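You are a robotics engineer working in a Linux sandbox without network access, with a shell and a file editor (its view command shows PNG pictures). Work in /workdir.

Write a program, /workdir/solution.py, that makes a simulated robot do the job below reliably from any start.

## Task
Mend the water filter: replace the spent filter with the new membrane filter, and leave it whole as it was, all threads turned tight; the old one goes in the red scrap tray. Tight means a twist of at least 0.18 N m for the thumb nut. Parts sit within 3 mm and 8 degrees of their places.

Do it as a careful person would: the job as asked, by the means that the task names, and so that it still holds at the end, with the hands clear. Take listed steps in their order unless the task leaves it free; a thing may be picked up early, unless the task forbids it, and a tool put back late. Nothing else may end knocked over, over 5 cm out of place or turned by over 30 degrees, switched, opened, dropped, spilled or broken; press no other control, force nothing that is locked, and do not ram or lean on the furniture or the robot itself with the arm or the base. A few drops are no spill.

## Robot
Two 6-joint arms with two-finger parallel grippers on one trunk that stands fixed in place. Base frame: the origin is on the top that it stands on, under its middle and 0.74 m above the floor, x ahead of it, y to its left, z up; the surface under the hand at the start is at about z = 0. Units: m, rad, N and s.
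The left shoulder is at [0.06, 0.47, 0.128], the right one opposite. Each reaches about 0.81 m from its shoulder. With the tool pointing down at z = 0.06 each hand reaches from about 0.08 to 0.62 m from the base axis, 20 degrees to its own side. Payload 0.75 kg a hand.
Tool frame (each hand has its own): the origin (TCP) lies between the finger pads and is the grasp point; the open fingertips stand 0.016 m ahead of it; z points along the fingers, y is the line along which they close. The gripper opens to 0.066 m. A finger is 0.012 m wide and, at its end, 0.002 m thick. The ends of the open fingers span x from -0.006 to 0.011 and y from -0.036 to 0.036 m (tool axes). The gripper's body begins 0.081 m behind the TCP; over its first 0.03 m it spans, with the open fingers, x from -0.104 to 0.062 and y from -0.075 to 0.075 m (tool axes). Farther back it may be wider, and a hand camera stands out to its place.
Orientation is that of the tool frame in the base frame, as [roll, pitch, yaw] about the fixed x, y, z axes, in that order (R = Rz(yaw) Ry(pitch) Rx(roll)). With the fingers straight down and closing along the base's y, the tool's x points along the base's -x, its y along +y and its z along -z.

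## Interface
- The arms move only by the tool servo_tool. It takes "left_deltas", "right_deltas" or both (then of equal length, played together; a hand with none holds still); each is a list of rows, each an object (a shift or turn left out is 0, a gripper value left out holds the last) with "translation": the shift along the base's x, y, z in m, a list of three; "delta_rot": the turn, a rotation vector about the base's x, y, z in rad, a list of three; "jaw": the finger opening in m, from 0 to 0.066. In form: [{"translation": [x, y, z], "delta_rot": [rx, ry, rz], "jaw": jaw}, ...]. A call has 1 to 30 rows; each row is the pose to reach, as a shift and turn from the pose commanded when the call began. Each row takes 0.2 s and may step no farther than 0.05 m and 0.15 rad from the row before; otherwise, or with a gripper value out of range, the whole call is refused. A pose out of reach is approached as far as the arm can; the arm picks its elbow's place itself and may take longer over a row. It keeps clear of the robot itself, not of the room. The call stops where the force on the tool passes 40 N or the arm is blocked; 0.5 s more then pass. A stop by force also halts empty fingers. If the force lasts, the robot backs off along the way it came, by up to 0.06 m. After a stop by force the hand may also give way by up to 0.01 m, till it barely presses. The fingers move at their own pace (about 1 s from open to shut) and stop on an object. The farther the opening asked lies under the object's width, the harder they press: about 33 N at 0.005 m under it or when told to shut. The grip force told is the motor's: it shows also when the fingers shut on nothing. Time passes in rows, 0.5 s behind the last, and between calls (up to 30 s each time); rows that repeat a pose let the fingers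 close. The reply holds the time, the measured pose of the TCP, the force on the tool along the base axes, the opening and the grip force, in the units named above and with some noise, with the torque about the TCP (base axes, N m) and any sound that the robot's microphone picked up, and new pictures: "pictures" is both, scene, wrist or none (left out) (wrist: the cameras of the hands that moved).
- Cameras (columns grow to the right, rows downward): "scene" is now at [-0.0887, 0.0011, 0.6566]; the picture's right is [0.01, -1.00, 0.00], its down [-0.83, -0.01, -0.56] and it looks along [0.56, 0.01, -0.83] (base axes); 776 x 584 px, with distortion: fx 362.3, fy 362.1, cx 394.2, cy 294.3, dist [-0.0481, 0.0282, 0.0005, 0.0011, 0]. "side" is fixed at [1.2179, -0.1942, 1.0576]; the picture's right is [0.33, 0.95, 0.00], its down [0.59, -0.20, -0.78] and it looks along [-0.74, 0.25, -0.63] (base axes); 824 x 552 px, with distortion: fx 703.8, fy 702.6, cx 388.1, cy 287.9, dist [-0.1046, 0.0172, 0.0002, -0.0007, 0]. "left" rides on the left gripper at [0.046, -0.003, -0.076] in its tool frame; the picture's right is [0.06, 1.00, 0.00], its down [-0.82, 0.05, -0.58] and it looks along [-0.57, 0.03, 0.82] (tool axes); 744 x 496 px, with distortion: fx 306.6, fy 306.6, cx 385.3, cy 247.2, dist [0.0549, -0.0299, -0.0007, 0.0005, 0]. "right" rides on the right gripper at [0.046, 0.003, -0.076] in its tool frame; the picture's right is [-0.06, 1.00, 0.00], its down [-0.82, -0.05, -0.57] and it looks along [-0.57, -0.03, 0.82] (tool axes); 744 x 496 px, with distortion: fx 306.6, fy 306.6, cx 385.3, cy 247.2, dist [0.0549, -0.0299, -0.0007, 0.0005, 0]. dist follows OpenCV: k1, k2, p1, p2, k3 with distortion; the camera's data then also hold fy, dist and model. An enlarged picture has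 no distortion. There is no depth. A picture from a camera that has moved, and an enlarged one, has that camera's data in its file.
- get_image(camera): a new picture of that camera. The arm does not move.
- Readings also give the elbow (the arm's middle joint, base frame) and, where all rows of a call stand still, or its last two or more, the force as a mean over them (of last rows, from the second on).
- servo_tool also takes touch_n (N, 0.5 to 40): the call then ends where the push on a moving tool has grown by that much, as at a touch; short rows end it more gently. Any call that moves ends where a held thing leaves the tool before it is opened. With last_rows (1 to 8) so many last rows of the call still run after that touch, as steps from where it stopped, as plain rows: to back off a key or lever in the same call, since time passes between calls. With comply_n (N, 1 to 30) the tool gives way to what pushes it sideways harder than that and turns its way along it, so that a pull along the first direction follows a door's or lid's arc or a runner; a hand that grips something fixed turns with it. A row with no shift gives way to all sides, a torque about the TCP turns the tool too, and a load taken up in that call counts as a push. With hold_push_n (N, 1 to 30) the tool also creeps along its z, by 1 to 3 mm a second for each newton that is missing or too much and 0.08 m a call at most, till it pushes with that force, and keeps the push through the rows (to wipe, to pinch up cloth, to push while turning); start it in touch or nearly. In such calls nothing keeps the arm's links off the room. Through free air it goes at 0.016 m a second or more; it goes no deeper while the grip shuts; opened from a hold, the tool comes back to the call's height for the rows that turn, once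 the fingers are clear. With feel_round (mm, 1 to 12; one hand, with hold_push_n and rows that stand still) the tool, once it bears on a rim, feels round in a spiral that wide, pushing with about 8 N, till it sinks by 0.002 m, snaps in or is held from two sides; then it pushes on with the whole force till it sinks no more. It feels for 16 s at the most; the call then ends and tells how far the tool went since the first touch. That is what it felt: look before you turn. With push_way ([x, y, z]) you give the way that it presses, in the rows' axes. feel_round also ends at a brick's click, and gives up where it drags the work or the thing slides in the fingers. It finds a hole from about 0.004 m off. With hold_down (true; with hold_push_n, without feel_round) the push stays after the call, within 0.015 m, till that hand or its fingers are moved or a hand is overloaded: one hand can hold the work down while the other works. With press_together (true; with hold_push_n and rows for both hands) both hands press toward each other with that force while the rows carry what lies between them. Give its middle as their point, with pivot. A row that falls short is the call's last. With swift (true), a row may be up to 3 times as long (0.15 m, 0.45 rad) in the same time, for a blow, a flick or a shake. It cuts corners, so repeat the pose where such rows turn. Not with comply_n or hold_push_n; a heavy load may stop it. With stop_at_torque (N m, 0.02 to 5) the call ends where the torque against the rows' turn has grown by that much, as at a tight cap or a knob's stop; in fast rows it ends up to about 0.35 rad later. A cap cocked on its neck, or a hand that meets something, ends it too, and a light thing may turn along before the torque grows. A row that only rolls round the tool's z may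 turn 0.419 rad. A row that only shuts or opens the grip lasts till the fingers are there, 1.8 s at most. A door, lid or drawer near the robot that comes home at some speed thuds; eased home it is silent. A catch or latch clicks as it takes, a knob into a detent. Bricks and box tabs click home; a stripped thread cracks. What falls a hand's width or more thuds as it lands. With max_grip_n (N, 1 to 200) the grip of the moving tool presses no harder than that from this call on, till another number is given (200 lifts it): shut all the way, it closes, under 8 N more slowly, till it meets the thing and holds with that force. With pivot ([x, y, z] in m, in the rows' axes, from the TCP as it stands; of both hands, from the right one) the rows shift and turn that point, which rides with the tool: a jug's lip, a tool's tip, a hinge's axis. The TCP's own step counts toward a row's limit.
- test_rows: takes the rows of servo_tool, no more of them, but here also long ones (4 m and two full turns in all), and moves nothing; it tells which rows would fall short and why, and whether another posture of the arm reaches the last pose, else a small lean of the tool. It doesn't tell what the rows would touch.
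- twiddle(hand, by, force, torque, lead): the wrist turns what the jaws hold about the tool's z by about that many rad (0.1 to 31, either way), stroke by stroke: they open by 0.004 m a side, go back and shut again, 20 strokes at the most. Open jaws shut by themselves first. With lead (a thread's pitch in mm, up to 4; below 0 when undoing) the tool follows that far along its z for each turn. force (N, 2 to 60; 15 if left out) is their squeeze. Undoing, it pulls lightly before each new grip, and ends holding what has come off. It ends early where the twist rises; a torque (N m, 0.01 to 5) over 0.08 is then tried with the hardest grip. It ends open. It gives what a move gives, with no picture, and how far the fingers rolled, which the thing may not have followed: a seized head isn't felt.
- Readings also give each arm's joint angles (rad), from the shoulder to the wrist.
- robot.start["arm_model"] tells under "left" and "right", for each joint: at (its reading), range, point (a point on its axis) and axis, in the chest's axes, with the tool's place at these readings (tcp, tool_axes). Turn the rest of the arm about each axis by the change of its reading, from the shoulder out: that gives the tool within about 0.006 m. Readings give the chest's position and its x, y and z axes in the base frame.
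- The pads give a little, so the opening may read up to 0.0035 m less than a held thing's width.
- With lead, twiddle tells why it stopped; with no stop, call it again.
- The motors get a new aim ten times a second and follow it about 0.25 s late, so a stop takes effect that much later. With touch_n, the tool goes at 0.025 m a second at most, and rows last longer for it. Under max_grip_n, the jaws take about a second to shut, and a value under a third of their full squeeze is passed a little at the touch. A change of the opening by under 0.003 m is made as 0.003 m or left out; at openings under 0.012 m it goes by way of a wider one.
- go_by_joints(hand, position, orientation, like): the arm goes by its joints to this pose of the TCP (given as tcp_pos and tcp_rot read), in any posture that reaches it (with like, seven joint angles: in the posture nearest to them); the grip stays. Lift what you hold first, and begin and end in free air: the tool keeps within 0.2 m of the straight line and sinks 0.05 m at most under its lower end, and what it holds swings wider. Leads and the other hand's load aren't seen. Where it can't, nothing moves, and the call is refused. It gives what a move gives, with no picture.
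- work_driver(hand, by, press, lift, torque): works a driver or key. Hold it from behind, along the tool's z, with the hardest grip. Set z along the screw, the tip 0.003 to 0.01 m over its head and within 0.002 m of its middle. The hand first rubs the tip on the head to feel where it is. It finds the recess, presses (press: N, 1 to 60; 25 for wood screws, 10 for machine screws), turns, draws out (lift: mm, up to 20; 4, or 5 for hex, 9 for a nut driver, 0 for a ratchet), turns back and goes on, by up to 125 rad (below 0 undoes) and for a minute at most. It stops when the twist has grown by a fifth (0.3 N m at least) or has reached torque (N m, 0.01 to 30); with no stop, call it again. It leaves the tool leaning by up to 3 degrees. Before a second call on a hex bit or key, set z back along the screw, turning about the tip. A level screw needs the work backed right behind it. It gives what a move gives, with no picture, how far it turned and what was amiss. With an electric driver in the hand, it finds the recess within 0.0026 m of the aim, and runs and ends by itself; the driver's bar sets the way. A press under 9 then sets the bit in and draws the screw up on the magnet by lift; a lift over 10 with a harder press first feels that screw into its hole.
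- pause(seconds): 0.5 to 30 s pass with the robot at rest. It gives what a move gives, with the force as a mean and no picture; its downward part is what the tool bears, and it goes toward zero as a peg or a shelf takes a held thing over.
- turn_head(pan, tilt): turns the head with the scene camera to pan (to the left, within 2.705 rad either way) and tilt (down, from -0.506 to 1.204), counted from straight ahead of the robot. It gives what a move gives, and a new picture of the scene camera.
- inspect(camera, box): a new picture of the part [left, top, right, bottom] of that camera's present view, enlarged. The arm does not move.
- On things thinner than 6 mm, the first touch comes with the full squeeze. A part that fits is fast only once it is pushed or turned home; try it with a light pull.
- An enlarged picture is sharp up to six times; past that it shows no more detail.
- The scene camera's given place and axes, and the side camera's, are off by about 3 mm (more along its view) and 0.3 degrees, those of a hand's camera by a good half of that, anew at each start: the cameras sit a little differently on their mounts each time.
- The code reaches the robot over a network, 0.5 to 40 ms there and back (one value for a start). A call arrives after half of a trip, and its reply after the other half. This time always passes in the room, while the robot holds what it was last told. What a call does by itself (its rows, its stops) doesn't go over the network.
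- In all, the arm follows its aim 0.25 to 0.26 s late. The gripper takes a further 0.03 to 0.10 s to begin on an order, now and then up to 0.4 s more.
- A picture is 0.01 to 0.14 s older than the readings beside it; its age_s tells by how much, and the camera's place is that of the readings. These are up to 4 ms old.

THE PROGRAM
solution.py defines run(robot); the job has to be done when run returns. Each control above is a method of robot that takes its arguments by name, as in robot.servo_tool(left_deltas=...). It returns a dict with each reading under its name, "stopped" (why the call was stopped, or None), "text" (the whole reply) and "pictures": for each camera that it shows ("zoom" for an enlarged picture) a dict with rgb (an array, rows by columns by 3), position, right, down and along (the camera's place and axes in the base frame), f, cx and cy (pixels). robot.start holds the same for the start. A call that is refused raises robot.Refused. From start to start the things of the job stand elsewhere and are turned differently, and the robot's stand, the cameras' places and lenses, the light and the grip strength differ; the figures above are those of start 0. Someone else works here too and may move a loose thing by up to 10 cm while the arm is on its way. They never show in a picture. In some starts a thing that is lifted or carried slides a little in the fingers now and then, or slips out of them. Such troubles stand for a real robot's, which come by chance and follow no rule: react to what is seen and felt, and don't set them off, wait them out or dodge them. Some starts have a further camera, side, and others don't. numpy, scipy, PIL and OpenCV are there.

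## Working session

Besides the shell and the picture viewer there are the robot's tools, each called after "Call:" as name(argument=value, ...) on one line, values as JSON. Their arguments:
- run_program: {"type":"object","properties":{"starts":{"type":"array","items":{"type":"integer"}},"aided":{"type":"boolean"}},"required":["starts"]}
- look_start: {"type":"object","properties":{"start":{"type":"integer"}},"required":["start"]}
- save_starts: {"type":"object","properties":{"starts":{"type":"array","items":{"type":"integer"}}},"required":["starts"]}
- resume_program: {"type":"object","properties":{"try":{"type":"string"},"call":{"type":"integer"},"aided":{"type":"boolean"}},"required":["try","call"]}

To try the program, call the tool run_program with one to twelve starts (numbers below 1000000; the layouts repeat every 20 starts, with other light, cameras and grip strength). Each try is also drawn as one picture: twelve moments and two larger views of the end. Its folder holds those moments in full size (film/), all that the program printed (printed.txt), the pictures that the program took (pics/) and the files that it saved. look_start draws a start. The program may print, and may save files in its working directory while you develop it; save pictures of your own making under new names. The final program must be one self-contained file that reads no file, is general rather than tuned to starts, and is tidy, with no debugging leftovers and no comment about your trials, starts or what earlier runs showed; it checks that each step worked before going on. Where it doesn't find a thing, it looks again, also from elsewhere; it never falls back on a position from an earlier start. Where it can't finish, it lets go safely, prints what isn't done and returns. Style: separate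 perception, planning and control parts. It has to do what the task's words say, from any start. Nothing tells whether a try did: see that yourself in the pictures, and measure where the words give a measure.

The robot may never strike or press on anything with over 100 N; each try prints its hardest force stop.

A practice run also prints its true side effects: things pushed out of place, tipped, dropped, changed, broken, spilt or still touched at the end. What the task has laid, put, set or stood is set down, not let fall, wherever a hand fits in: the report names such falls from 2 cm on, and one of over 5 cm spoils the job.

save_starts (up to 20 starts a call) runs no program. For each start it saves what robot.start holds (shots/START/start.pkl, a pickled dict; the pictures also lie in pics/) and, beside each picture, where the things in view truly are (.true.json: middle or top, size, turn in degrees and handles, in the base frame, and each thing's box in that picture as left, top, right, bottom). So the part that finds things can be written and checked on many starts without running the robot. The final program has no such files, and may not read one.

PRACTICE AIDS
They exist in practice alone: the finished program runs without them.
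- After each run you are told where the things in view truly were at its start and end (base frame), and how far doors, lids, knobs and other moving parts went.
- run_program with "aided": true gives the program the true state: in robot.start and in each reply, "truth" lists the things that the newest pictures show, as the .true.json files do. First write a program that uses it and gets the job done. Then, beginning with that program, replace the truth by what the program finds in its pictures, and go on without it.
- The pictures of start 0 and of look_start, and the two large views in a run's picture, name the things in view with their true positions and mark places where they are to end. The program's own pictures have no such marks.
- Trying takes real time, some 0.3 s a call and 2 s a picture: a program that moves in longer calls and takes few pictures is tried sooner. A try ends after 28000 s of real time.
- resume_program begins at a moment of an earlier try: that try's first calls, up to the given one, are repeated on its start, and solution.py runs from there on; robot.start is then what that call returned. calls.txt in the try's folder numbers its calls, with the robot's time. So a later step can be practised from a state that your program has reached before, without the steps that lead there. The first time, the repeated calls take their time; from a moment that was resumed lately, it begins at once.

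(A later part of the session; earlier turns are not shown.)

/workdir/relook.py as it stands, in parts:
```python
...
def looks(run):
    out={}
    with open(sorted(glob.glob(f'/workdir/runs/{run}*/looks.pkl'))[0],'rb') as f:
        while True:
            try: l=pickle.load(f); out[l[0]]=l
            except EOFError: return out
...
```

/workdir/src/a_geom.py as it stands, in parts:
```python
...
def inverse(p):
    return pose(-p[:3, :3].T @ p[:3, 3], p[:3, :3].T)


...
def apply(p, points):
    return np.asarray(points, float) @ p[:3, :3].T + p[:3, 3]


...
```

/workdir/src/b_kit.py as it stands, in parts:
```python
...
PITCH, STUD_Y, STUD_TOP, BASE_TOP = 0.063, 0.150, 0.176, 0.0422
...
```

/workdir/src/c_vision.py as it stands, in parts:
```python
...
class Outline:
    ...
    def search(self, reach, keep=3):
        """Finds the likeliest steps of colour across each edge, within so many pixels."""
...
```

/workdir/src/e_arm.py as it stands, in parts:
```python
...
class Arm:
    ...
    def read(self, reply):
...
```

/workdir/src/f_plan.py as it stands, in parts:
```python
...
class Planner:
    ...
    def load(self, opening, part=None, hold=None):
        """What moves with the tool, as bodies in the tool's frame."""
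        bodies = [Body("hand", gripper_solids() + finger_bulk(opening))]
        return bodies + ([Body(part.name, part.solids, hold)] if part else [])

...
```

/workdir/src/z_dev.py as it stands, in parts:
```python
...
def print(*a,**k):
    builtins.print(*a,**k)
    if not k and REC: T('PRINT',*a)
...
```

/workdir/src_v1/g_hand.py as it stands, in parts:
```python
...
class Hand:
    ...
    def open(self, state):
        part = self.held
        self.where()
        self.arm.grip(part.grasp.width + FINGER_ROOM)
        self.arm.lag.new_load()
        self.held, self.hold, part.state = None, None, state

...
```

```bash
cd /workdir; cat src/d_scene.py
```

```text
# ======================================================================================
# Perception: the scene, with where each thing is believed to be
# ======================================================================================

FITTED, LOOSE, HELD, LOST = "fitted", "loose", "held", "lost"
STANDING = np.eye(4)
SIDES = {"left": 1, "right": -1}

# Where a part is pinched, above its underside, and how wide it is there; how much deeper the middle
# of the pads goes; and whether it is a level pipe there, which can also be taken from the side
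Grasp = collections.namedtuple("Grasp", "height width depth pipe", defaults=(0.0, False))
# The height at which a part begins to enter its seat, how far to the side it may then be,
# and how far from its middle its two openings are
Entry = collections.namedtuple("Entry", "height play span")


class Part(Body):
    """A thing that can move. 'seat' is its place in the rack's frame. 'rests' are the ways it
    can lie on a flat top, each with the turn after which it looks the same (0: any turn).
    'lay_by' is the spot, in the rack's frame, near which it is best put aside."""

    def __init__(self, name, solids, material, rests, seat=None, grasp=None, entry=None, lay_by=None):
        super().__init__(name, solids)
        self.material, self.rests, self.seat = material, rests, seat
        self.grasp, self.entry, self.lay_by = grasp, entry, lay_by
        self.state = LOST if seat is None else FITTED
        self.points = self.skin()
        low, high = self.points.min(0), self.points.max(0)
        self.middle, self.size = (low + high) / 2, float(np.median(high - low))
        self.round = rests[0][1] == 0

    @property
    def centre(self):
        return apply(self.place, self.middle)

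    @property
    def tilt(self):
        return angle_between(self.place[:3, 2], EZ)

    @property
    def stands(self):
        return self.tilt < 20 * DEG

    def level(self, way):
        """The height of the opening that is the last to get anywhere on the way up (1) or down (-1)."""
        return self.place[2, 3] - way * abs(self.place[2, 1]) * self.entry.span

    def stand_in(self, place):
        """A twin of the part at a place where it is going to be."""
        twin = copy.copy(self)
        twin.place = place
        return twin

    def core(self):
        """Some points just under the surface where that has the part's own colour, and its normals there."""
        points = np.vstack([solid.skin() for solid in self.solids if solid.material == self.material])
        low, high = self.solids[0].label or (np.inf, np.inf)
        points = points[(points[:, 2] < low) | (points[:, 2] > high)]
        points = points[np.random.default_rng(0).permutation(len(points))[:100]]
        body = Body(self.name, self.solids)
        normals = unit(np.array([body.distance(points + MM * axis) - body.distance(points - MM * axis)
                                 for axis in np.eye(3)]).T)
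        return points - 2 * MM * normals, normals


def on_its_side(axis, height):
    return pose((0, 0, height), turn(axis * np.pi / 2))


def new_filter(name, colour, seat=None, lay_by=(-0.08, 0.17, 0)):
    rests = [(STANDING, 0), (on_its_side(EY, FILTER_RADIUS), 2 * np.pi)]
    return Part(name, filter_solids(colour), colour, rests, seat, Grasp(0.138, 2 * NIPPLE_RADIUS),
                Entry(BASE_TOP, 2 * MM, 0), lay_by)


def level_freedom(members, position, shift, spin=0.0):
    return Freedom(members, pose(position), [shift, shift, 0, 0, 0, spin])


def camera_freedom(view):
    """A fixed camera may be a little off its told place."""
    spread, error = np.repeat([3 * MM, 0.3 * DEG], 3), inverse(view.told) @ view.place
    freedom = Freedom([view], view.place, spread)
    freedom.moved = np.r_[error[:3, 3], turn_vector(error[:3, :3])] / spread
    return freedom


class Scene:
    def __init__(self):
        self.board = Body("board", board_solids())
        self.rack = Body("rack", rack_solids())
        self.tray = Part("scrap tray", tray_solids(), "red", [(STANDING, np.pi)])
        self.fresh = new_filter("new filter", FRESH, lay_by=(-0.065, -0.30, 0))
        self.bar = Part("clamp bar", bar_solids(), "steel", [(STANDING, np.pi)], pose((0, 0, BAR_Z)),
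                        Grasp(0.0085, BAR_SIZE[0]), Entry(STUD_TOP, 1.2 * MM, STUD_Y), (-0.12, -0.035, 0))
        self.studs, self.nuts, self.links = {}, {}, {}
        for side, sign in SIDES.items():
            self.studs[side] = Part(f"{side} stud", stud_solids(), "screw", [(STANDING, 0)],
                                    pose((0, sign * STUD_Y, BAR_Z)))
            self.nuts[side] = Part(f"{side} thumb nut", nut_solids(), "black",
                                   [(STANDING, 0), (on_its_side(EY, NUT_RADIUS), np.pi)],
                                   pose((0, sign * STUD_Y, NUT_Z)), Grasp(0.0115, 2 * NUT_RADIUS),
                                   Entry(STUD_TOP, 1.3 * MM, 0), (0.03, sign * 0.41, 0))
            self.links[side] = Part(f"{side} pipe link", link_solids(), "white",
                                    [(STANDING, np.pi), (on_its_side(EY, 0.0125), 2 * np.pi)],
                                    pose((0, sign * PITCH, LINK_Z)), Grasp(PIPE_Z, 2 * PIPE_RADIUS, 0.0076, True),
                                    Entry(FOOT_Z + FILTER_HEIGHT, 1.3 * MM, PITCH / 2), (-0.13, sign * 0.23 - 0.035, 0))
        self.filters = [new_filter("spent filter" if colour == SPENT else f"{colour} filter", colour, np.eye(4))
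                        for colour in FITTED_COLOURS]
        self.spent = self.filters[FITTED_COLOURS.index(SPENT)]
        self.parts = [self.tray, self.fresh, self.bar, *self.filters,
                      *self.studs.values(), *self.nuts.values(), *self.links.values()]
        self.stock(FITTED_COLOURS)
        for part in self.assembly()[1:]:
            part.place = self.seat_of(part)
        self.rack_doubt = 3 * MM
        self.label_votes = np.zeros(180)
        self.arms = []

    def stock(self, colours):
        """Gives the filters their slots, from left to right."""
        self.filters.sort(key=lambda part: colours.index(part.material))
        for part, y in zip(self.filters, SLOT_YS):
            part.seat = pose((0, y, FOOT_Z))
            part.place = self.seat_of(part)
        self.fresh.seat = self.spent.seat

    def put_rack(self, place):
        step = place @ inverse(self.rack.place)
        for body in self.assembly():
            body.place = tidied(step @ body.place)

    def seat_of(self, part):
        return self.rack.place @ part.seat

    def assembly(self):
        return [self.rack] + [part for part in self.parts if part.state == FITTED]

    def bodies(self, without=()):
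        things = [self.board, self.rack] + [part for part in self.parts if part.state != LOST]
        return [thing for thing in things if thing not in without]

    def screens(self, without=None):
        """The robot's hands and the foot of its mast, which hide what is behind them."""
        return [Body("mast", mast_foot_solids())] + [Body("hand", gripper_solids() + finger_solids(arm.width), arm.pose)
                                                     for arm in self.arms if arm is not without]

    def loose(self):
        return [part for part in self.parts if part.state == LOOSE]

    def ring(self):
        return Body("ring", self.board.solids[-1:], self.board.place)

    def in_slots(self):
        """The filters that are in the rack, from left to right."""
        return [self.fresh if part is self.spent and self.fresh.state == FITTED else part for part in self.filters]

    def mat_margin(self, points):
        """How far points lie inside the mat's edge."""
        return np.min(MAT_SIZE / 2 - np.abs(apply(inverse(self.board.place), points)[..., :2]), axis=-1)

    def rack_freedom(self, doubt):
        return level_freedom(self.assembly(), self.rack.place[:3, 3], doubt, doubt / STUD_Y)

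    def engaged(self, part):
        """Whether a part is on or in its seat, with all its openings."""
        return norm((part.place - self.seat_of(part))[:2, 3]) < 5 * MM and part.level(-1) < part.entry.height - 2 * MM

    def has_room(self, part):
        """Whether a loose part at most grazes the other things; the board's ring and the tray are hollow."""
        others = self.bodies([part, self.board, self.tray] + [self.spent] * (part is self.tray))
        return all(np.mean(body.distance(apply(part.place, part.points)) < -4 * MM) < 0.02 for body in others)

    def in_tray(self, part):
        return bool(np.all(np.abs(apply(inverse(self.tray.place), part.centre)[:2]) < np.array(TRAY_SIZE[:2]) / 2))

    def mat_in(self, view):
        """Rough places of the board's blue mat in a picture of the whole table; either end of it may be hidden."""
        cells = grid(np.arange(0.0, 0.8, 0.004), np.arange(-0.7, 0.7, 0.004), [MAT_TOP]).reshape(350, 200, 3)
        pixels = view.pixels_of(cells)
        blueness = likeness(view.features(view.colours(pixels)), MATERIAL["mat"]) * view.contains(pixels)
        places = []
        for least in (0.5, 0.25, 0.1):
            blue = cv2.morphologyEx((blueness > least).astype(np.uint8), cv2.MORPH_OPEN, np.ones((4, 4)))
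            count, labels, sizes, _ = cv2.connectedComponentsWithStats(cv2.dilate(blue, np.ones((5, 5))))
            if count > 1:
                patch = cells[(labels == 1 + np.argmax(sizes[1:, -1])) & (blue > 0)]
                (x, y), sides, angle = cv2.minAreaRect(patch[:, :2].astype(np.float32))
                middle = upright((x, y, 0), wrapped(4 * angle * DEG) / 4)
                places += [middle @ pose(EY * end * (MAT_SIZE[1] - max(sides)) / 2) for end in (0, 1, -1)]
        return places

    def find_board(self, view):
        """Puts the board where it fits a picture of the whole table best: near its last place, or on the blue."""
        trials = []
        for self.board.place in [self.board.place] + self.mat_in(view):
            view.place = view.told
            freedoms = [camera_freedom(view), level_freedom([self.board], self.board.place[:3, 3], 0.02, 0.05)]
            count = agreement(fit([(view, [self.board])], freedoms, (24, 12, 6)), [self.board])[1]
            trials.append((count, Layout([view, self.board])))
        max(trials, key=lambda trial: trial[0])[1].restore()

    def survey(self, view):
        """Finds the board and the rack in a picture of the whole table, and tells whether it did."""
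        before = Layout([self.board] + self.assembly())
        self.find_board(view)
        board, eye = self.board.place, view.place
        for spot in sorted(grid(*[np.arange(-3, 4) * 0.04] * 2, [0]), key=norm):
            self.board.place, view.place = board, eye
            self.put_rack(board @ pose(spot))
            for doubt, reaches in ((0.03, (24, 12, 6)), (0.005, (6, 3))):
                freedoms = [camera_freedom(view), level_freedom([self.board], board[:3, 3], 0.005, 0.02)]
                outlines = fit([(view, self.bodies())], freedoms + [self.rack_freedom(doubt)], reaches)
                if self.spent.state == FITTED:
                    self.stock(self.colours_in_rack(view))
            if agreement(outlines, [self.board])[0] > 0.35 and agreement(outlines, self.assembly())[0] > 0.5:
                self.rack_doubt = 3 * MM
                return True
        before.restore()
        return False

    def register(self, view):
        """Corrects the place of a fixed camera by what it shows, and gives the outlines in it."""
        return fit([(view, self.bodies())], [camera_freedom(view)], (12, 6, 3))

    def colours_in_rack(self, view):
        angle, z = grid(np.arange(24) * np.pi / 12, [0.024, 0.030, 0.106, 0.112]).T
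        ring = np.c_[FILTER_RADIUS * np.cos(angle), FILTER_RADIUS * np.sin(angle), z]
        suits = []
        for part in self.filters:
            features, shown = shown_colours(view, self.bodies(), apply(part.place, ring))
            suits.append([likeness(features[shown], MATERIAL[colour]).sum() for colour in FITTED_COLOURS])
        return [FITTED_COLOURS[index] for index in linear_sum_assignment(suits, maximize=True)[1]]

    def candidates(self, evidence, part, around, reach, count):
        """Resting places of a part, within reach of a point, at which its colour shows; best first."""
        step = max(min(part.size / 5, 0.012), reach / 45)
        span = np.arange(-reach, reach + step, step)
        spots = grid(around[0] + span, around[1] + span, [0.0])
        spots = spots[apply(inverse(self.board.place), spots)[:, 0] < MAT_SIZE[0] / 2 + 0.03]
        spots[:, 2] = MAT_TOP * (self.mat_margin(spots) > 0)
        found = []
        points, normals = part.core()
        for rest, period in part.rests:
            for yaw in np.arange(-period / 2, period / 2 + 0.01, 15 * DEG):
                place = upright((0, 0, 0), yaw) @ rest
                place = shifted(place, -apply(place, part.middle) * (1, 1, 0))
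                score = evidence.score(spots[:, None] + apply(place, points), normals @ place[:3, :3].T, part.size)
                for _ in range(3):
                    best = np.argmax(score)
                    found.append((score[best], shifted(place, spots[best]), spots[best], id(rest)))
                    score[norm(spots - spots[best]) < part.size] = -1
        chosen = []
        for trial in sorted(found, key=lambda trial: -trial[0]):
            if trial[0] > 0.04 and all(norm(trial[2] - c[2]) > part.size or trial[3] != c[3] for c in chosen):
                chosen.append(trial)
        return [trial[1] for trial in chosen[:count]]

    def find(self, view, part):
        """Searches a picture for a part: in its seat, near its last place and all over the table.
        Tells whether it is there."""
        bodies = self.bodies([part]) + self.screens() + [part]
        evidence = Evidence(view, bodies[:-1], part.material)
        trials = [(place, LOOSE) for around, reach in ((part.centre, 0.15), (self.board.place[:3, 3], 0.45))
                  for place in self.candidates(evidence, part, around, reach, 4)]
        if part.seat is not None and not any(other.seat is part.seat for other in self.assembly()[1:]):
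            trials.append((self.seat_of(part), FITTED))
        best = (0.0, part.place, part.state)
        for part.place, state in trials:
            scale = view.focal[0] / norm(part.centre - view.place[:3, 3])
            for doubt in (0.012, 0.006):
                freedom = level_freedom([part], part.centre, doubt, 12 * doubt)
                if state == FITTED:
                    freedom = Freedom([part], part.place, [0.5 * MM, 0.5 * MM, doubt / 2, 0, 0, 0])
                sweep(view, bodies, freedom, min(2.5 * doubt * scale, 50), [part])
            share, count = agreement(fit([(view, bodies)], [freedom], (6, 3), [part]), [part])
            framed = view.contains(view.pixels_of(apply(part.place, part.points))).mean() > 0.8
            if share > 0.62 and count >= 12 and framed and (state == FITTED or self.has_room(part)):
                best = max(best, (share * count ** 0.3, part.place, state), key=lambda trial: trial[0])
        score, part.place, part.state = best
        return score > 0

    def read_label(self, view):
        """Adds what a picture shows of the new filter's label, and turns the filter's frame so that
        the label faces its -x. Tells how uncertain that turn still is."""
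        angles = np.arange(180) * 2 * DEG
        z, angle = grid(np.linspace(*LABEL_HEIGHTS, 9)[1:-1], angles).T
        out = np.c_[np.cos(angle), np.sin(angle), 0 * z]
        points = apply(self.fresh.place, out * FILTER_RADIUS + np.outer(z, EZ))
        features, shown = shown_colours(view, self.bodies() + self.screens(), points)
        eye = apply(inverse(self.fresh.place), view.place[:3, 3]) * (1, 1, 0)
        facing = np.clip(np.sum(unit(eye - out * FILTER_RADIUS) * out, axis=1) - 0.3, 0, 0.5)
        yellow = np.clip((features[:, 0] - features[:, 1] - 0.25) / 0.3, 0, 1)
        sharpness = view.focal[0] / norm(self.fresh.centre - view.place[:3, 3]) / 500
        self.label_votes += np.mean(((1 - 2 * yellow) * facing * shown).reshape(180, -1), axis=1) * sharpness
        label = np.where(np.abs(wrapped(angles - np.pi)) < LABEL_HALF_ANGLE, 1.0, -1.0)
        scores = np.array([np.roll(label, shift) @ self.label_votes for shift in range(180)])
        best = int(np.argmax(scores))
        self.fresh.place = self.fresh.place @ upright((0, 0, 0), angles[best])
        self.label_votes = np.roll(self.label_votes, -best)
        return float(np.abs(wrapped(angles[scores > scores[best] - 0.6] - angles[best])).max())


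Fit = collections.namedtuple("Fit", "count share rack_share outlines layout cover surprising")


class Sighting:
    """The search for where a hand was when it took a picture. 'riders' move with it, the fingers first;
    'doubt' is the covariance of its expected pose; free() gives the freedoms of parts that may be a little off."""

    def __init__(self, scene, view, bodies, riders, doubt, free):
        self.scene, self.view, self.bodies, self.free = scene, view, bodies, free
        self.fingers, self.riders = riders[0], [view] + riders
        self.fixed = [body for body in bodies if body not in riders]
        self.spread = 1.5 * np.linalg.cholesky(doubt)
        self.expected = Layout([view] + bodies)
        self.best = None

    def move_hand(self, step):
        for rider in self.riders:
            rider.place = tidied(step @ rider.place)

    def refine(self, spread, rack_doubt, surprising=False):
        """Fits everything from where it now is, and keeps the result if it is clearly the best so far."""
        scene, hand = self.scene, Freedom(self.riders, pose(self.fingers.place[:3, 3]), spread)
        reaches = (24, 12, 6, 3) if norm(hand.spread[:3]).max() > 2 * MM else (12, 6, 3)
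        outlines = fit([(self.view, self.bodies)], [hand, scene.rack_freedom(rack_doubt), *self.free()], reaches)
        share, count = agreement(outlines, self.fixed)
        if self.best is None or count > 1.05 * self.best.count + 10:
            rack_hits = on_edges(outlines, scene.assembly())
            self.best = Fit(count, share, rack_hits.mean() if len(rack_hits) > 40 else 1.0, outlines,
                            Layout([self.view] + self.bodies), hand.cover, surprising)

    def near_expected(self, widening):
        self.expected.restore()
        spin = widening * norm(self.spread[3:]).max()
        if spin > 0.8 * DEG:
            self.move_hand(coarse_turn(self.view, self.bodies, min(2.5 * spin, 9 * DEG)) @ inverse(self.view.place))
        self.refine(widening * self.spread, widening * self.scene.rack_doubt, widening > 1)

    def guesses(self):
        """Tries one guess after the other. The rack's long edges tell little about a shift along it."""
        yield self.near_expected(1)
        self.best.layout.restore()
        sweep(self.view, self.bodies, self.scene.rack_freedom(2.5 * MM), 20, self.scene.assembly())
        yield self.refine(self.spread, 0.5 * MM)
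        yield self.near_expected(3)
        self.best.layout.restore()
        tool = self.fingers.place
        for distance in np.array([6, -6, 12, -12, 18, -18]) * MM:
            self.expected.restore()
            self.move_hand(shifted(tool, self.scene.rack.place[:3, 1] * distance) @ inverse(self.fingers.place))
            yield self.refine(np.repeat([4 * MM, 1 * DEG], 3), self.scene.rack_doubt, surprising=True)

    def search(self):
        """Puts all things where the picture shows them and gives that fit; None if it is not as expected."""
        for _ in self.guesses():
            if self.best.share > 0.5 and self.best.rack_share > 0.7:
                break
        believed = self.best.share > 0.5 and self.best.count > 50
        (self.best.layout if believed else self.expected).restore()
        return self.best if believed else None
```

```bash
cd /workdir; export OMP_NUM_THREADS=1; cat relook.py | head -40; cat > t71.py <<'EOF'
import sys; A=sys.argv[1:]; sys.argv=sys.argv[:1]
exec(open('relook.py').read().split("if __name__")[0])
import re
for d in sorted(sum([glob.glob(f'runs/{a}_start*') for a in A],[])):
    K=looks(os.path.basename(d)); txt=open(d+'/trace.txt').read()
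    steps={int(m[2]):int(m[1]) for m in re.finditer(r'#(\d+) t\d+ ===== (\d+)',txt)}
    ns=sorted(K)
    for st,sg in ((3,1),(4,-1)):
        if st+1 not in steps: continue
        xs=[]
        for n in ns:
            if steps[st]<n<=steps[st+1]+6:
                s=K[n][3]; r=inverse(s['board'])@s['rack']
                xs.append(apply(r,(0,sg*STUD_Y,0))[:2]*1e3)
        xs=np.array(xs); xs-=xs[2]
        builtins.print(os.path.basename(d),st,'x',' '.join('%.1f'%v for v in xs[2:,0]),'| y',' '.join('%.1f'%v for v in xs[-1:,1]))
EOF
python3 t71.py 018 020
```

```text
"""relook.py RUN N [N...]: redo the logged looks with the present code and draw them"""
import sys,os,pickle,glob
import numpy as np
from PIL import Image
np.set_printoptions(precision=2,suppress=True,linewidth=200)
src=''.join(open(f'/workdir/{os.environ.get("SRC","src")}/{f}.py').read() for f in 'a_geom b_kit c_vision d_scene e_arm f_plan g_hand h_job z_dev'.split())
exec(compile(src,'src','exec'))
D={}; exec(open('/workdir/dev.py').read(),D); loadlog,pic,tile=D['loadlog'],D['pic'],D['tile']
D.update({k:v for k,v in globals().items() if k in('Outline','cast','apply','inverse')}); draw=D['draw']
class Fake:
    Refused=Exception
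    def __init__(s,L):
        s.start=dict(L[0][4]); s.start['pictures']={c:pic(L[0][4],c) for c in L[0][4]['pictures']}
def looks(run):
    out={}
    with open(sorted(glob.glob(f'/workdir/runs/{run}*/looks.pkl'))[0],'rb') as f:
        while True:
            try: l=pickle.load(f); out[l[0]]=l
            except EOFError: return out
def setup(run):
    L=loadlog(run); number=run.split('start')[1].split('_')[0]
    F=Fake(L)
    if 'arm_model' not in F.start or F.start['clock']>0.5: F.start=pickle.load(open(f'/workdir/ck/{number}.start','rb'))
    return {l[0]:l for l in L},looks(run),F
def prepare(ctx,n):
    L,K,F=ctx; _,side,names,st=K[n]; job=Job(F); restore(job,st); h=job.hands[side]
    return job,h,View(pic(L[n][4]),h.camera.gains) if 'v6' not in os.environ.get('SRC','') else View(pic(L[n][4])),[p for p in job.scene.parts if p.name in names]
if __name__=='__main__':
    ctx=setup(sys.argv[1]); ims=[]
    for n in map(int,sys.argv[2:]):
        job,h,view,parts=prepare(ctx,n); pre=h.arm.pose
        ok=h.locate(view,parts); print(n,ok,fpose(difference(h.arm.pose,pre)),[(b.name,)+agreement(h.outlines,[b]) for b in job.scene.bodies() if agreement(h.outlines,[b])[1]])
        ims.append(draw(view,job.scene.bodies()+[h.fingers],scale=1))
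    tile(ims,min(2,len(ims)),'/workdir/v/relook.png')
018_start78 3 x 0.0 0.2 0.1 -0.0 0.3 0.1 0.0 -0.2 -0.1 -0.1 -0.1 -0.1 -0.2 | y -0.2
018_start78 4 x 0.0 0.1 0.1 0.1 -0.0 -0.1 -0.1 -0.1 0.3 0.3 0.3 0.3 0.5 | y 0.4
018_start79 3 x 0.0 0.4 0.2 0.1 -0.1 -0.4 -0.9 -2.5 -2.4 -2.4 -2.4 -2.4 -2.5 | y -0.1
018_start79 4 x 0.0 0.2 0.6 0.6 0.6 0.4 0.2 0.1 -0.1 -0.1 -0.1 -0.1 0.3 | y 0.2
018_start80 3 x 0.0 0.0 -0.1 0.1 0.1 -0.5 -0.6 -0.6 -0.6 -0.6 -0.6 -0.6 -0.5 | y -0.7
018_start80 4 x 0.0 0.3 0.3 2.3 2.8 2.8 3.1 3.0 2.5 2.5 2.5 2.5 2.9 | y 0.0
018_start81 3 x 0.0 -0.0 -0.6 -1.2 -1.3 -1.5 -1.6 -1.6 -1.4 -1.4 -1.4 -1.4 -1.6 | y -0.1
018_start81 4 x 0.0 0.1 0.3 0.2 0.1 0.1 -0.1 -0.2 -0.3 -0.3 -0.3 -0.3 -0.2 | y 0.3
018_start82 3 x 0.0 0.2 0.0 -0.1 -0.2 -0.3 -0.4 -0.5 -0.4 -0.4 -0.4 -0.4 -0.5 | y -0.1
018_start82 4 x 0.0 0.2 0.3 0.5 0.6 0.6 0.5 0.5 -0.1 -0.1 -0.1 -0.1 -0.0 | y 0.1
018_start83 3 x 0.0 0.0 -0.8 -0.9 -1.0 -1.1 -1.4 -1.3 -2.4 -2.4 -2.4 -2.4 -2.3 | y 1.4
018_start83 4 x 0.0 0.2 0.3 0.3 0.3 0.3 0.1 -0.6 -1.8 -1.8 -1.8 -1.8 -1.6 | y 0.4
018_start84 3 x 0.0 -0.1 -0.3 -0.7 -0.8 -0.8 -0.9 -1.0 -0.8 -0.8 -0.8 -0.8 -0.8 | y 0.7
018_start84 4 x 0.0 -0.1 -0.7 -1.0 -1.2 -1.8 -1.9 -2.0 -2.5 -2.5 -2.5 -2.5 -2.4 | y -0.1
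018_start85 3 x 0.0 0.1 -0.1 -0.4 -1.0 -1.1 -1.3 -1.6 -1.3 -1.3 -1.3 -1.3 -1.4 | y 0.2
018_start85 4 x 0.0 0.1 -0.3 -0.4 -0.6 -0.7 -0.8 -1.3 -1.3 -1.3 -1.3 -1.3 -1.1 | y 0.1
018_start86 3 x 0.0 -0.1 -0.3 -1.2 -1.6 -1.8 -1.9 -2.2 -2.0 -2.0 -2.0 -2.0 -2.1 | y 0.2
018_start86 4 x 0.0 0.2 -0.1 -0.2 -0.6 -0.8 -1.1 -1.4 -1.6 -1.6 -1.6 -1.6 -1.3 | y 0.0
018_start87 3 x 0.0 0.3 0.3 0.2 0.2 0.1 0.9 0.9 0.5 0.5 0.5 0.5 0.5 | y -0.6
018_start87 4 x 0.0 0.2 0.1 -0.0 -0.4 -0.5 -0.6 -0.5 -2.6 -2.6 -2.6 -2.6 -2.7 | y -0.3
018_start88 3 x 0.0 0.1 -0.0 -0.2 -0.5 -0.7 -0.8 -1.1 -1.1 -1.1 -1.1 -1.1 -1.0 | y -0.1
018_start88 4 x 0.0 0.0 0.0 0.0 0.0 -0.2 -0.5 -0.7 -1.1 -1.1 -1.1 -1.1 -1.0 | y 0.2
018_start89 3 x 0.0 0.3 0.3 0.4 0.4 0.4 0.1 0.0 0.0 0.0 0.0 0.0 -0.1 | y -0.0
018_start89 4 x 0.0 0.2 0.1 -0.4 -0.9 -1.0 -1.2 -1.2 -1.3 -1.3 -1.3 -1.3 -1.2 | y 0.1
020_start2113 3 x 0.0 -0.2 -0.8 -0.8 -0.9 -1.1 -1.2 -1.1 -0.6 -0.6 -0.6 -0.6 -0.7 | y -0.0
020_start2113 4 x 0.0 0.2 0.2 0.1 -0.1 -0.4 -0.6 -0.8 -1.9 -1.9 -1.9 -1.9 -2.0 | y -0.1
020_start2114 3 x 0.0 0.0 -0.0 -0.1 -0.0 -0.2 -0.7 -1.4 -1.3 -1.3 -1.3 -1.3 -1.3 | y -0.0
020_start2114 4 x 0.0 0.1 0.1 0.6 0.9 1.7 1.7 1.7 2.5 2.5 2.5 2.5 2.7 | y 0.4
020_start40 3 x 0.0 0.3 0.1 -0.1 -0.3 -0.3 -0.5 -0.7 -0.6 -0.6 -0.6 -0.6 -0.7 | y -0.7
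020_start40 4 x 0.0 0.2 0.2 0.4 0.5 0.7 1.0 0.8 0.3 0.3 0.3 0.3 0.5 | y 0.3
020_start56 3 x 0.0 0.2 0.0 -0.3 -0.9 -1.1 -1.1 -1.3 -1.1 -1.1 -1.1 -1.1 -1.2 | y -0.4
020_start56 4 x 0.0 -0.0 0.1 0.1 0.1 0.1 0.2 0.3 0.1 0.1 0.1 0.1 0.2 | y 0.5
020_start65 3 x 0.0 0.1 -0.2 -0.5 -0.9 -1.9 -3.0 -3.0 -2.6 -2.6 -2.6 -2.6 -2.8 | y 0.0
020_start65 4 x 0.0 0.1 0.3 0.2 -0.6 -1.9 -2.3 -2.4 -2.7 -2.7 -2.7 -2.7 -2.7 | y -0.2
020_start66 3 x 0.0 -0.1 -0.3 -0.4 -0.5 -0.7 -0.7 -0.7 -0.6 -0.6 -0.6 -0.6 -0.7 | y 0.1
020_start66 4 x 0.0 0.2 0.0 0.0 0.2 0.2 -0.2 -0.4 -1.0 -1.0 -1.0 -1.0 -0.7 | y 0.2
020_start84 3 x 0.0 -0.2 -0.3 -0.3 -0.3 -0.7 -0.9 -0.9 -0.6 -0.6 -0.6 -0.6 -0.7 | y 0.5
020_start84 4 x 0.0 -0.1 -0.4 -0.6 -1.3 -1.7 -2.0 -2.1 -2.5 -2.5 -2.5 -2.5 -2.2 | y -0.0
020_start90 3 x 0.0 0.1 -0.0 -0.1 -0.0 -0.1 -0.2 -0.3 -0.2 -0.2 -0.2 -0.2 -0.3 | y -0.1
020_start90 4 x 0.0 0.0 -0.1 -0.1 -0.2 0.1 0.1 0.1 -0.2 -0.2 -0.2 -0.2 -0.2 | y 0.1
020_start91 3 x 0.0 0.1 -1.5 -1.8 -1.4 -1.5 -1.5 -1.6 -1.4 -1.4 -1.4 -1.4 -1.5 | y -0.2
020_start91 4 x 0.0 0.2 0.3 0.5 0.4 0.6 0.6 0.5 -0.1 -0.1 -0.1 -0.1 -0.1 | y 0.2
020_start92 3 x 0.0 0.0 0.2 0.4 0.2 0.0 -0.0 -0.0 0.4 0.4 0.4 0.4 0.2 | y -1.0
020_start92 4 x 0.0 0.2 -0.1 -0.2 -0.3 -0.4 -1.8 -2.3 -3.3 -3.3 -3.3 -3.3 -3.2 | y -0.2
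020_start93 3 x 0.0 -0.1 -0.2 -0.2 -0.1 -0.2 -0.1 0.1 0.6 0.6 0.6 0.6 0.4 | y 0.1
020_start93 4 x 0.0 0.2 0.2 0.1 0.0 -0.2 -0.4 -0.6 -1.6 -1.6 -1.6 -1.6 -1.6 | y -0.2
020_start94 3 x 0.0 -0.2 -0.5 -0.4 -0.4 -0.3 -0.7 -0.7 -0.4 -0.4 -0.4 -0.4 -0.4 | y -0.3
020_start94 4 x 0.0 0.0 -0.1 0.3 0.2 0.7 0.6 0.5 0.3 0.3 0.3 0.3 0.6 | y 0.4
```

```bash
cd /workdir; awk '/===== 4 /,/===== 5 /' runs/020_start90/trace.txt | cut -c1-210 | head -90
```

```text
#143 t225 ===== 4 unscrew the right thumb nut
#144 t228 l go [-87.0 375.0 301.1] miss [1.0 -0.7 -1.1][0.1 0.1 0.0] q [ 0.56 -0.47  1.79 -0.09  1.85  0.51] lean 0
#145 t232 r go [0.9 -150.0 220.8] miss [-1.0 -0.0 1.9][0.2 -0.2 0.0] q [0.86 0.19 1.35 0.   1.64 0.89] lean 0
#146 t232 r look True 0.89/801 corr [-0.4 -0.9 0.2][0.2 -0.1 -0.1] | right thumb nut err[-0.5 0.3 -0.2] z157.3 tilt 0.0/0 0.86/49;
#147 t233 r move [0.1 -150.1 194.4] miss [-0.2 0.2 -0.1][0.2 -0.2 -0.1]
#148 t233 r look True 0.87/765 corr [0.3 -0.0 -0.2][-0.1 -0.1 -0.0] | right thumb nut err[-0.4 0.4 -0.0] z157.5 tilt 0.0/0 0.81/62;
#148 t233 r settle [-0.3 0.5 0.3][0.2 -0.1 -0.1] -> [-0.3 0.5 0.3][0.2 -0.1 -0.1]
#149 t235 r move [-0.1 -149.8 178.4] miss [-0.0 0.0 -0.4][-0.0 -0.1 -0.1]
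#149 t235 r settle [0.0 0.1 -0.4][-0.0 -0.1 -0.1] -> [0.0 0.1 -0.4][-0.0 -0.1 -0.1]
#149 t235 r settle [-0.1 -0.3 -0.4][-0.0 -0.1 -0.0] -> [-0.1 -0.3 -0.4][-0.0 -0.1 -0.0]
#150 t237 r wind 2.90 lag 3.6 Tz 0.02 twist -0.007 moved [0.7 -0.4 -0.0] [0.5 -150.2 178.3] w 0.0459
#151 t237 r look True 0.90/675 corr [-1.0 -0.1 0.2][-0.2 -0.2 0.1] | right thumb nut err[-0.3 0.4 0.4] z157.9 tilt 0.0/0 0.75/74;
#151 t237 r settle [0.3 0.2 -0.1][0.2 0.0 0.0] -> [0.3 0.2 -0.1][0.2 0.0 0.0]
#153 t239 r grip (0,) moved [0.2 -0.2 0.1][0.0 -0.0 0.0] w 0.0287
#154 t243 r wind -2.90 lag -11.1 Tz -0.02 twist -0.101 moved [-0.2 -0.0 0.9] [-0.5 -150.5 179.6] w 0.0287
#155 t244 r push 5.0 moved [-0.2 0.0 0.2][0.0 -0.1 0.1] [-0.7 -150.5 179.8] F [3.3, 3.0, -17.1] w 0.0287
#157 t246 r grip (0.045399999999999996,) moved [-0.3 -0.0 -0.0][-0.1 0.1 0.0] w 0.0456
#157 t246 r settle [0.8 0.5 -0.2][-0.1 -0.1 -0.0] -> [0.8 0.5 -0.2][-0.1 -0.1 -0.0]
#158 t250 r wind 2.90 lag 1.8 Tz 0.05 twist -0.001 moved [-0.2 -0.5 0.3] [-1.2 -150.9 180.1] w 0.0456
#159 t250 r look True 0.91/648 corr [0.2 0.1 0.1][-0.2 -0.1 0.0] | right thumb nut err[0.5 0.5 0.6] z159.1 tilt 0.0/0 0.72/71;
#160 t252 r settle [0.6 0.9 -0.5][0.2 0.1 0.0] -> [-0.2 0.3 -0.8][0.2 0.4 -0.1]
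#162 t253 r grip (0,) moved [-0.0 0.1 0.2][0.0 0.0 -0.0] w 0.0288
#163 t257 r wind -2.90 lag -15.4 Tz -0.05 twist -0.137 moved [-0.4 -0.3 1.2] [-0.5 -150.5 181.8] w 0.0287
#164 t258 r push 5.0 moved [-0.2 0.1 0.1][-0.0 -0.0 0.1] [-0.7 -150.4 181.9] F [3.6, 2.8, -13.9] w 0.0287
#166 t260 r grip (0.045399999999999996,) moved [-0.2 0.0 0.0][0.0 -0.0 0.0] w 0.0456
#166 t260 r settle [0.6 0.3 -1.2][-0.1 0.4 -0.0] -> [0.6 0.3 -1.2][-0.1 0.4 -0.0]
#167 t264 r wind 2.90 lag 6.9 Tz 0.02 twist 0.009 moved [0.6 0.5 0.4] [-0.3 -149.8 182.4] w 0.0456
#168 t264 r look True 0.91/633 corr [0.2 0.2 -0.0][-0.2 -0.1 0.1] | right thumb nut err[0.4 0.5 0.8] z160.3 tilt 0.0/0 0.78/74;
#169 t265 r settle [-0.3 -0.4 -1.5][-0.1 0.6 -0.0] -> [0.3 0.2 -0.7][0.2 0.4 0.0]
#171 t267 r grip (0,) moved [0.1 -0.0 -0.1][0.0 0.0 -0.0] w 0.0288
#172 t271 r wind -2.90 lag -9.3 Tz -0.06 twist -0.112 moved [-0.4 -0.1 0.9] [-0.9 -150.4 182.3] w 0.0288
#173 t272 r push 5.0 moved [-0.1 0.0 0.1][0.1 0.1 -0.0] [-1.0 -150.4 182.4] F [3.7, 4.6, -11.1] w 0.0287
#175 t274 r grip (0.045399999999999996,) moved [-0.2 0.1 -0.0][0.0 -0.0 0.0] w 0.0456
#175 t274 r settle [0.9 0.2 -0.5][-0.1 0.3 -0.0] -> [0.9 0.2 -0.5][-0.1 0.3 -0.0]
#176 t278 r wind 2.90 lag 8.3 Tz 0.04 twist 0.026 moved [0.5 0.9 0.5] [-0.7 -149.4 182.9] w 0.0456
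#177 t278 r look True 0.92/644 corr [0.1 0.1 0.1][-0.1 -0.1 -0.0] | right thumb nut err[0.4 0.4 1.0] z161.5 tilt 0.0/0 0.76/74;
#177 t278 r settle [0.3 -0.7 -1.0][-0.2 0.6 -0.0] -> [0.3 -0.7 -1.0][-0.2 0.6 -0.0]
#179 t280 r grip (0,) moved [0.5 0.1 0.0][0.1 -0.2 -0.0] w 0.0288
#180 t284 r wind -2.90 lag -14.1 Tz -0.03 twist -0.121 moved [1.0 -0.8 1.3] [0.8 -149.9 184.3] w 0.0288
#181 t285 r push 5.0 moved [0.0 -0.0 0.1][-0.0 -0.0 0.3] [0.8 -149.9 184.4] F [3.8, 3.4, -15.1] w 0.0288
#183 t287 r grip (0.045399999999999996,) moved [-0.3 0.1 0.0][0.0 0.0 0.0] w 0.0458
#183 t287 r settle [-1.0 -0.3 -1.3][-0.6 1.0 -0.0] -> [-1.0 -0.3 -1.3][-0.6 1.0 -0.0]
#184 t291 r wind 2.90 lag 5.5 Tz 0.04 twist 0.012 moved [1.3 1.0 0.7] [1.8 -148.9 185.2] w 0.0458
#185 t291 r look True 0.94/693 corr [-0.5 -0.1 -0.1][-0.1 -0.2 -0.0] | right thumb nut err[-0.2 0.4 1.2] z162.7 tilt 0.0/0 0.78/73;
#186 t293 r settle [-1.6 -1.2 -1.9][-0.8 1.4 -0.0] -> [0.2 -1.0 -0.3][-0.4 0.8 0.1]
#188 t294 r grip (0,) moved [0.4 -0.7 -0.3][-0.2 -0.0 0.1] w 0.0288
#189 t298 r wind -2.90 lag -13.3 Tz -0.03 twist -0.117 moved [0.0 -0.5 1.8] [-0.1 -150.3 185.0] w 0.0288
#190 t299 r push 5.0 moved [-0.0 -0.0 0.1][-0.1 -0.1 0.3] [-0.2 -150.3 185.1] F [3.7, 4.1, -12.6] w 0.0288
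#192 t302 r grip (0.045399999999999996,) moved [-0.2 0.1 0.1][0.1 0.1 -0.0] w 0.0458
#192 t302 r settle [-0.1 0.1 -0.9][-0.7 0.9 0.0] -> [-0.1 0.1 -0.9][-0.7 0.9 0.0]
#193 t306 r wind 2.90 lag 6.8 Tz 0.06 twist 0.029 moved [1.2 0.6 0.5] [0.9 -149.6 185.7] w 0.0458
#194 t306 r look True 0.92/662 corr [-0.2 -0.2 0.0][-0.1 -0.1 -0.1] | right thumb nut err[-0.2 0.4 0.3] z163.8 tilt 0.0/0 0.75/72;
#195 t307 r settle [-1.1 -0.3 -1.4][-0.6 1.3 -0.0] -> [-0.5 -0.2 -0.5][-0.4 1.1 0.2]
#197 t309 r grip (0,) moved [-0.7 -0.4 -0.9][-0.3 0.3 0.1] w 0.0288
#198 t313 r wind -2.90 lag -12.0 Tz -0.08 twist -0.136 moved [0.3 -0.1 1.4] [-0.3 -150.4 185.4] w 0.0288
#199 t314 r push 5.0 moved [-0.1 0.0 0.0][-0.0 -0.0 0.3] [-0.4 -150.3 185.4] F [5.8, 8.4, -10.1] w 0.0288
#201 t316 r grip (0.045399999999999996,) moved [0.3 -0.2 0.1][-0.0 -0.1 0.0] w 0.0458
#201 t316 r settle [-0.4 0.5 -0.0][-0.4 1.0 -0.0] -> [-0.4 0.5 -0.0][-0.4 1.0 -0.0]
#202 t320 r wind 2.90 lag 5.9 Tz 0.0 twist -0.006 moved [0.4 -0.2 0.4] [0.3 -150.7 185.9] w 0.0458
#203 t320 r look True 0.92/648 corr [-0.2 0.0 0.3][-0.0 -0.1 0.0] | right thumb nut err[-0.2 0.3 0.5] z165.0 tilt 0.0/0 0.79/77;
#203 t320 r settle [-0.7 0.6 -0.7][-0.2 1.1 -0.0] -> [-0.7 0.6 -0.7][-0.2 1.1 -0.0]
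#205 t322 r grip (0,) moved [-1.0 0.5 0.2][-0.0 0.0 0.1] w 0.0288
#206 t326 r wind -2.90 lag -10.7 Tz -0.03 twist -0.104 moved [-0.0 -0.5 5.5] [-0.9 -150.6 191.9] w 0.0288
#207 t327 r push 5.0 moved [-0.4 -1.4 7.3][0.7 -0.7 0.1] [-1.2 -152.0 199.2] F [0.3, 0.6, -5.4] w 0.0288
#208 t328 r move [0.3 -150.2 220.1] miss [-0.7 0.2 1.4][0.2 0.1 0.2]
#209 t328 r look True 0.90/630 corr [-0.2 -0.1 0.1][-0.1 -0.0 -0.0] | right thumb nut err[-0.7 0.0 0.8] z198.3 tilt 0.7/1 0.81/58; hold [-0.1 0.0 0.5][-0.0 0.2 0.0]
#211 t342 r go [30.2 -409.8 67.4] miss [-0.2 -0.5 -0.5][-0.1 0.0 -0.0] q [ 0.17 -0.03  2.16  0.02  1.04  0.19] lean 1
#212 t342 r look True 0.99/130 corr [0.7 0.3 -0.6][-0.1 0.0 -0.1] | right thumb nut:- 0.82/60; hold [-0.3 0.1 0.8][-0.1 0.3 -0.0]
#213 t345 r move [29.3 -410.7 26.6] miss [0.5 0.3 -0.4][-0.1 -0.2 -0.1]
#214 t345 r look True 1.00/93 corr [-0.0 0.5 0.6][-0.0 0.0 -0.0] | right thumb nut:- 0.82/59; hold [-0.2 0.1 0.7][-0.1 0.2 -0.0]
#214 t345 r settle [0.7 -0.2 -1.1][-0.1 -0.2 -0.1] -> [0.7 -0.2 -1.1][-0.1 -0.2 -0.1]
#215 t346 r push -3.0 moved [-0.9 -0.3 -2.1][-0.0 0.4 0.0] [28.4 -410.5 25.0] F [-2.5, -0.2, 1.8] w 0.0288
#216 t347 r push -3.0 moved [-0.6 -0.2 -1.9][-0.1 0.4 -0.1] [27.8 -410.7 23.2] F [-3.4, 0.5, 2.9] w 0.0288
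#217 t348 r push -3.0 moved [-0.5 -0.1 -0.9][-0.1 0.2 0.1] [27.3 -410.8 22.3] F [-8.2, -0.3, 5.3] w 0.0288
#218 t350 r push -3.0 moved [-0.0 -0.0 -0.0][0.0 0.0 0.0] [27.3 -410.8 22.3] F [-3.1, 0.1, 7.7] w 0.0288
#219 t351 r push -4.5 moved [-0.0 -0.0 -0.0][0.0 0.0 -0.1] [27.3 -410.8 22.2] F [-2.9, -0.7, 10.0] w 0.0288
#221 t352 r grip (0.045399999999999996,) moved [-0.2 -0.1 -0.1][-0.1 0.0 0.0] w 0.0458
#222 t354 r move [26.6 -411.0 67.1] miss [0.5 -0.4 0.0][-0.1 0.1 0.3]
#223 t354 r look True 0.91/174 corr [0.4 -0.3 -0.2][-0.1 0.0 -0.1] | right thumb nut:- 0.73/43;
#224 t355 checkpoint 5
#224 t355 ===== 5 lift the clamp bar off
```

```bash
cd /workdir; cat > t72.py <<'EOF'
import re,glob,sys
for d in sorted(sum([glob.glob(f'runs/{a}_start*') for a in sys.argv[1:]],[])):
    try: txt=open(d+'/trace.txt').read()
    except: continue
    for st in (3,4):
        m=re.search(r'===== %d (.*?)===== %d '%(st,st+1),txt,re.S)
        if not m: continue
        z=None; out=[]
        L=m[1].split('\n')
        for l in L:
            q=re.search(r'thumb nut err\[(\S+) (\S+) (\S+)\] z(\S+)',l)
            if q: z=(float(q[4]),float(q[3]))
            q=re.search(r'wind -2.90.*moved \[(\S+) (\S+) (\S+)\]',l)
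            if q: out.append('%.1f/%.1f:%s'%(z[0],z[0]-z[1],q[3]))
        print(d[5:],st,len(out),' '.join(out[-3:]))
EOF
python3 t72.py 018 020 017 016; python3 - <<'EOF'
import json,glob
f=glob.glob('/workdir/shots/0/pics/*scene*.true.json') or glob.glob('/workdir/shots/*/*/*scene*.true.json')
print(f[:1]); t=json.load(open(f[0]))
for x in (t if isinstance(t,list) else t.get('things',t)): print(x)
EOF
```

```text
018_start78 3 7 162.5/161.5:1.2 163.6/163.5:1.3 164.8/164.5:6.6
018_start78 4 7 162.7/161.5:0.7 164.0/163.5:1.1 165.1/164.5:5.2
018_start79 3 7 162.7/161.5:1.2 163.8/163.5:1.0 165.0/164.5:4.4
018_start79 4 7 162.7/161.5:1.7 163.8/163.5:1.8 164.9/164.5:5.2
018_start80 3 7 162.5/161.5:1.4 163.6/163.5:1.1 164.8/164.5:4.8
018_start80 4 7 162.6/161.5:1.6 163.8/163.5:1.6 165.0/164.5:5.9
018_start81 3 7 162.4/161.5:1.3 163.6/163.5:1.5 164.8/164.5:6.3
018_start81 4 7 162.7/161.5:1.4 163.7/163.5:1.2 164.9/164.5:4.5
018_start82 3 7 162.6/161.5:1.7 163.7/163.5:1.7 164.9/164.5:6.1
018_start82 4 7 162.5/161.5:1.8 163.6/163.5:1.7 164.8/164.5:5.2
018_start83 3 7 162.6/161.5:1.6 163.8/163.5:2.0 164.9/164.5:7.8
018_start83 4 7 162.5/161.5:1.5 163.5/163.5:1.8 164.6/164.5:7.3
018_start84 3 7 162.6/161.5:1.6 163.7/163.5:1.4 164.9/164.5:6.3
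018_start84 4 7 162.7/161.5:1.5 163.9/163.5:1.5 165.0/164.5:5.2
018_start85 3 7 162.4/161.5:1.1 163.6/163.5:1.2 164.7/164.5:5.8
018_start85 4 7 162.6/161.5:1.2 163.7/163.5:1.2 164.9/164.5:7.5
018_start86 3 7 162.7/161.5:0.9 163.9/163.5:1.1 164.9/164.5:5.0
018_start86 4 7 162.5/161.5:0.8 163.7/163.5:1.2 164.8/164.5:4.8
018_start87 3 7 162.5/161.5:1.9 163.6/163.5:1.5 164.7/164.5:7.4
018_start87 4 7 162.6/161.5:1.3 163.7/163.5:0.7 164.9/164.5:7.2
018_start88 3 7 162.5/161.5:1.3 163.7/163.5:1.1 164.8/164.5:8.2
018_start88 4 7 162.5/161.5:1.3 163.7/163.5:1.5 164.7/164.5:3.9
018_start89 3 7 162.6/161.5:1.7 163.8/163.5:1.2 165.0/164.5:6.3
018_start89 4 7 162.7/161.5:1.5 163.8/163.5:1.0 165.0/164.5:4.2
020_start2113 3 7 162.6/161.5:1.5 163.7/163.5:1.5 164.9/164.5:6.4
020_start2113 4 7 162.7/161.5:1.4 163.8/163.5:1.2 164.9/164.5:4.5
020_start2114 3 7 162.3/161.5:1.6 163.5/163.5:1.3 164.7/164.5:5.9
020_start2114 4 7 162.6/161.5:1.4 163.8/163.5:1.5 164.9/164.5:6.1
020_start40 3 7 162.6/161.5:1.3 163.6/163.5:1.6 164.8/164.5:5.7
020_start40 4 7 162.5/161.5:1.8 163.7/163.5:2.1 164.8/164.5:5.2
020_start56 3 7 162.2/161.5:1.1 163.4/163.5:1.2 164.6/164.5:6.6
020_start56 4 7 162.7/161.5:1.2 163.9/163.5:1.8 165.1/164.5:3.8
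020_start65 3 7 162.3/161.5:1.2 163.5/163.5:1.5 164.6/164.5:6.9
020_start65 4 7 162.6/161.5:1.4 163.8/163.5:1.4 165.0/164.5:4.1
020_start66 3 7 162.7/161.5:1.7 163.9/163.5:1.2 165.1/164.5:3.6
020_start66 4 7 162.5/161.5:1.4 163.7/163.5:1.6 164.8/164.5:5.5
020_start84 3 7 162.7/161.5:1.9 163.8/163.5:1.4 164.9/164.5:8.7
020_start84 4 7 162.8/161.5:1.1 163.8/163.5:1.6 164.9/164.5:4.2
020_start90 3 7 162.4/161.5:1.4 163.6/163.5:1.5 164.8/164.5:6.2
020_start90 4 7 162.7/161.5:1.8 163.8/163.5:1.4 165.0/164.5:5.5
020_start91 3 7 162.4/161.5:1.4 163.6/163.5:1.5 164.8/164.5:7.8
020_start91 4 7 162.3/161.5:1.6 163.5/163.5:1.4 164.7/164.5:5.6
020_start92 3 7 162.2/161.5:1.0 163.3/163.5:1.1 164.5/164.5:3.4
020_start92 4 7 162.6/161.5:1.6 163.8/163.5:1.5 164.9/164.5:5.6
020_start93 3 7 162.7/161.5:1.8 163.8/163.5:1.6 165.0/164.5:5.8
020_start93 4 7 162.8/161.5:1.5 163.9/163.5:1.2 165.1/164.5:5.4
020_start94 3 7 162.4/161.5:1.2 163.5/163.5:1.2 164.8/164.5:5.6
020_start94 4 7 162.6/161.5:1.2 163.7/163.5:1.3 164.8/164.5:5.0
['/workdir/shots/0/pics/000_scene.true.json']
{'name': 'sediment filter', 'centre': [0.32, 0.09, 0.098], 'size': [0.048, 0.048, 0.149], 'yaw': -90.0, 'tilt': 0, 'foot_top_z': [0.023, 0.172], 'box': [336, 271, 365, 305]}
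{'name': 'carbon filter', 'centre': [0.32, 0.027, 0.098], 'size': [0.048, 0.048, 0.149], 'yaw': -90.0, 'tilt': 0, 'foot_top_z': [0.023, 0.172], 'box': [370, 271, 396, 306]}
{'name': 'new membrane filter', 'centre': [0.31, -0.265, 0.084], 'size': [0.048, 0.048, 0.149], 'yaw': -90.0, 'tilt': 0, 'foot_top_z': [0.009, 0.158], 'box': [512, 264, 555, 318]}
{'name': 'polishing filter', 'centre': [0.32, -0.099, 0.098], 'size': [0.048, 0.048, 0.149], 'yaw': -90.0, 'tilt': 0, 'foot_top_z': [0.023, 0.172], 'box': [433, 272, 464, 307]}
{'name': 'clamp bar', 'centre': [0.32, -0.005, 0.153], 'size': [0.336, 0.038, 0.009], 'yaw': -90.0, 'tilt': 0, 'foot_top_z': [0.148, 0.157], 'box': [304, 251, 496, 273]}
{'name': 'thumb nut', 'centre': [0.32, 0.145, 0.166], 'size': [0.03, 0.03, 0.017], 'yaw': -90.0, 'tilt': 0, 'foot_top_z': [0.157, 0.174], 'box': [306, 247, 324, 264]}
{'name': 'pipe link', 'centre': [0.32, 0.058, 0.175], 'size': [0.088, 0.025, 0.034], 'yaw': -90.0, 'tilt': 0, 'foot_top_z': [0.158, 0.192], 'box': [338, 243, 390, 265]}
{'name': 'thumb nut', 'centre': [0.32, -0.155, 0.166], 'size': [0.03, 0.03, 0.017], 'yaw': -90.0, 'tilt': 0, 'foot_top_z': [0.157, 0.174], 'box': [477, 249, 495, 266]}
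{'name': 'pipe link', 'centre': [0.32, -0.068, 0.175], 'size': [0.088, 0.025, 0.034], 'yaw': -90.0, 'tilt': 0, 'foot_top_z': [0.158, 0.192], 'box': [411, 243, 463, 266]}
{'name': 'spent filter', 'centre': [0.32, -0.036, 0.098], 'size': [0.048, 0.048, 0.149], 'yaw': -90.0, 'tilt': 0, 'foot_top_z': [0.023, 0.172], 'box': [403, 272, 430, 306]}
{'name': 'filter scrap', 'top': [0.31, 0.263, 0.013], 'size': [0.099, 0.194], 'yaw': -90.0}
{'name': 'filter rack', 'centre': [0.32, -0.005, 0.093], 'size': [0.344, 0.092, 0.167], 'yaw': -90.0, 'tilt': 0, 'foot_top_z': [0.009, 0.176], 'box': [312, 251, 489, 324]}
{'name': 'blue kit board', 'centre': [0.31, -0.005, 0.012], 'size': [0.68, 0.31, 0.023], 'yaw': -90.0, 'tilt': 0, 'foot_top_z': [0.0, 0.023], 'box': [219, 251, 579, 383]}
{'name': 'red scrap tray', 'centre': [0.31, 0.263, 0.027], 'size': [0.105, 0.2, 0.035], 'yaw': -90.0, 'tilt': 0, 'foot_top_z': [0.009, 0.044], 'box': [231, 259, 304, 349]}
{'name': 'filter leaflet', 'centre': [0.583, 0.344, 0.133], 'size': [0.42, 0.193, 0.265], 'yaw': -91.0, 'tilt': 0, 'foot_top_z': [0.0, 0.265], 'box': [132, 103, 345, 249]}
```

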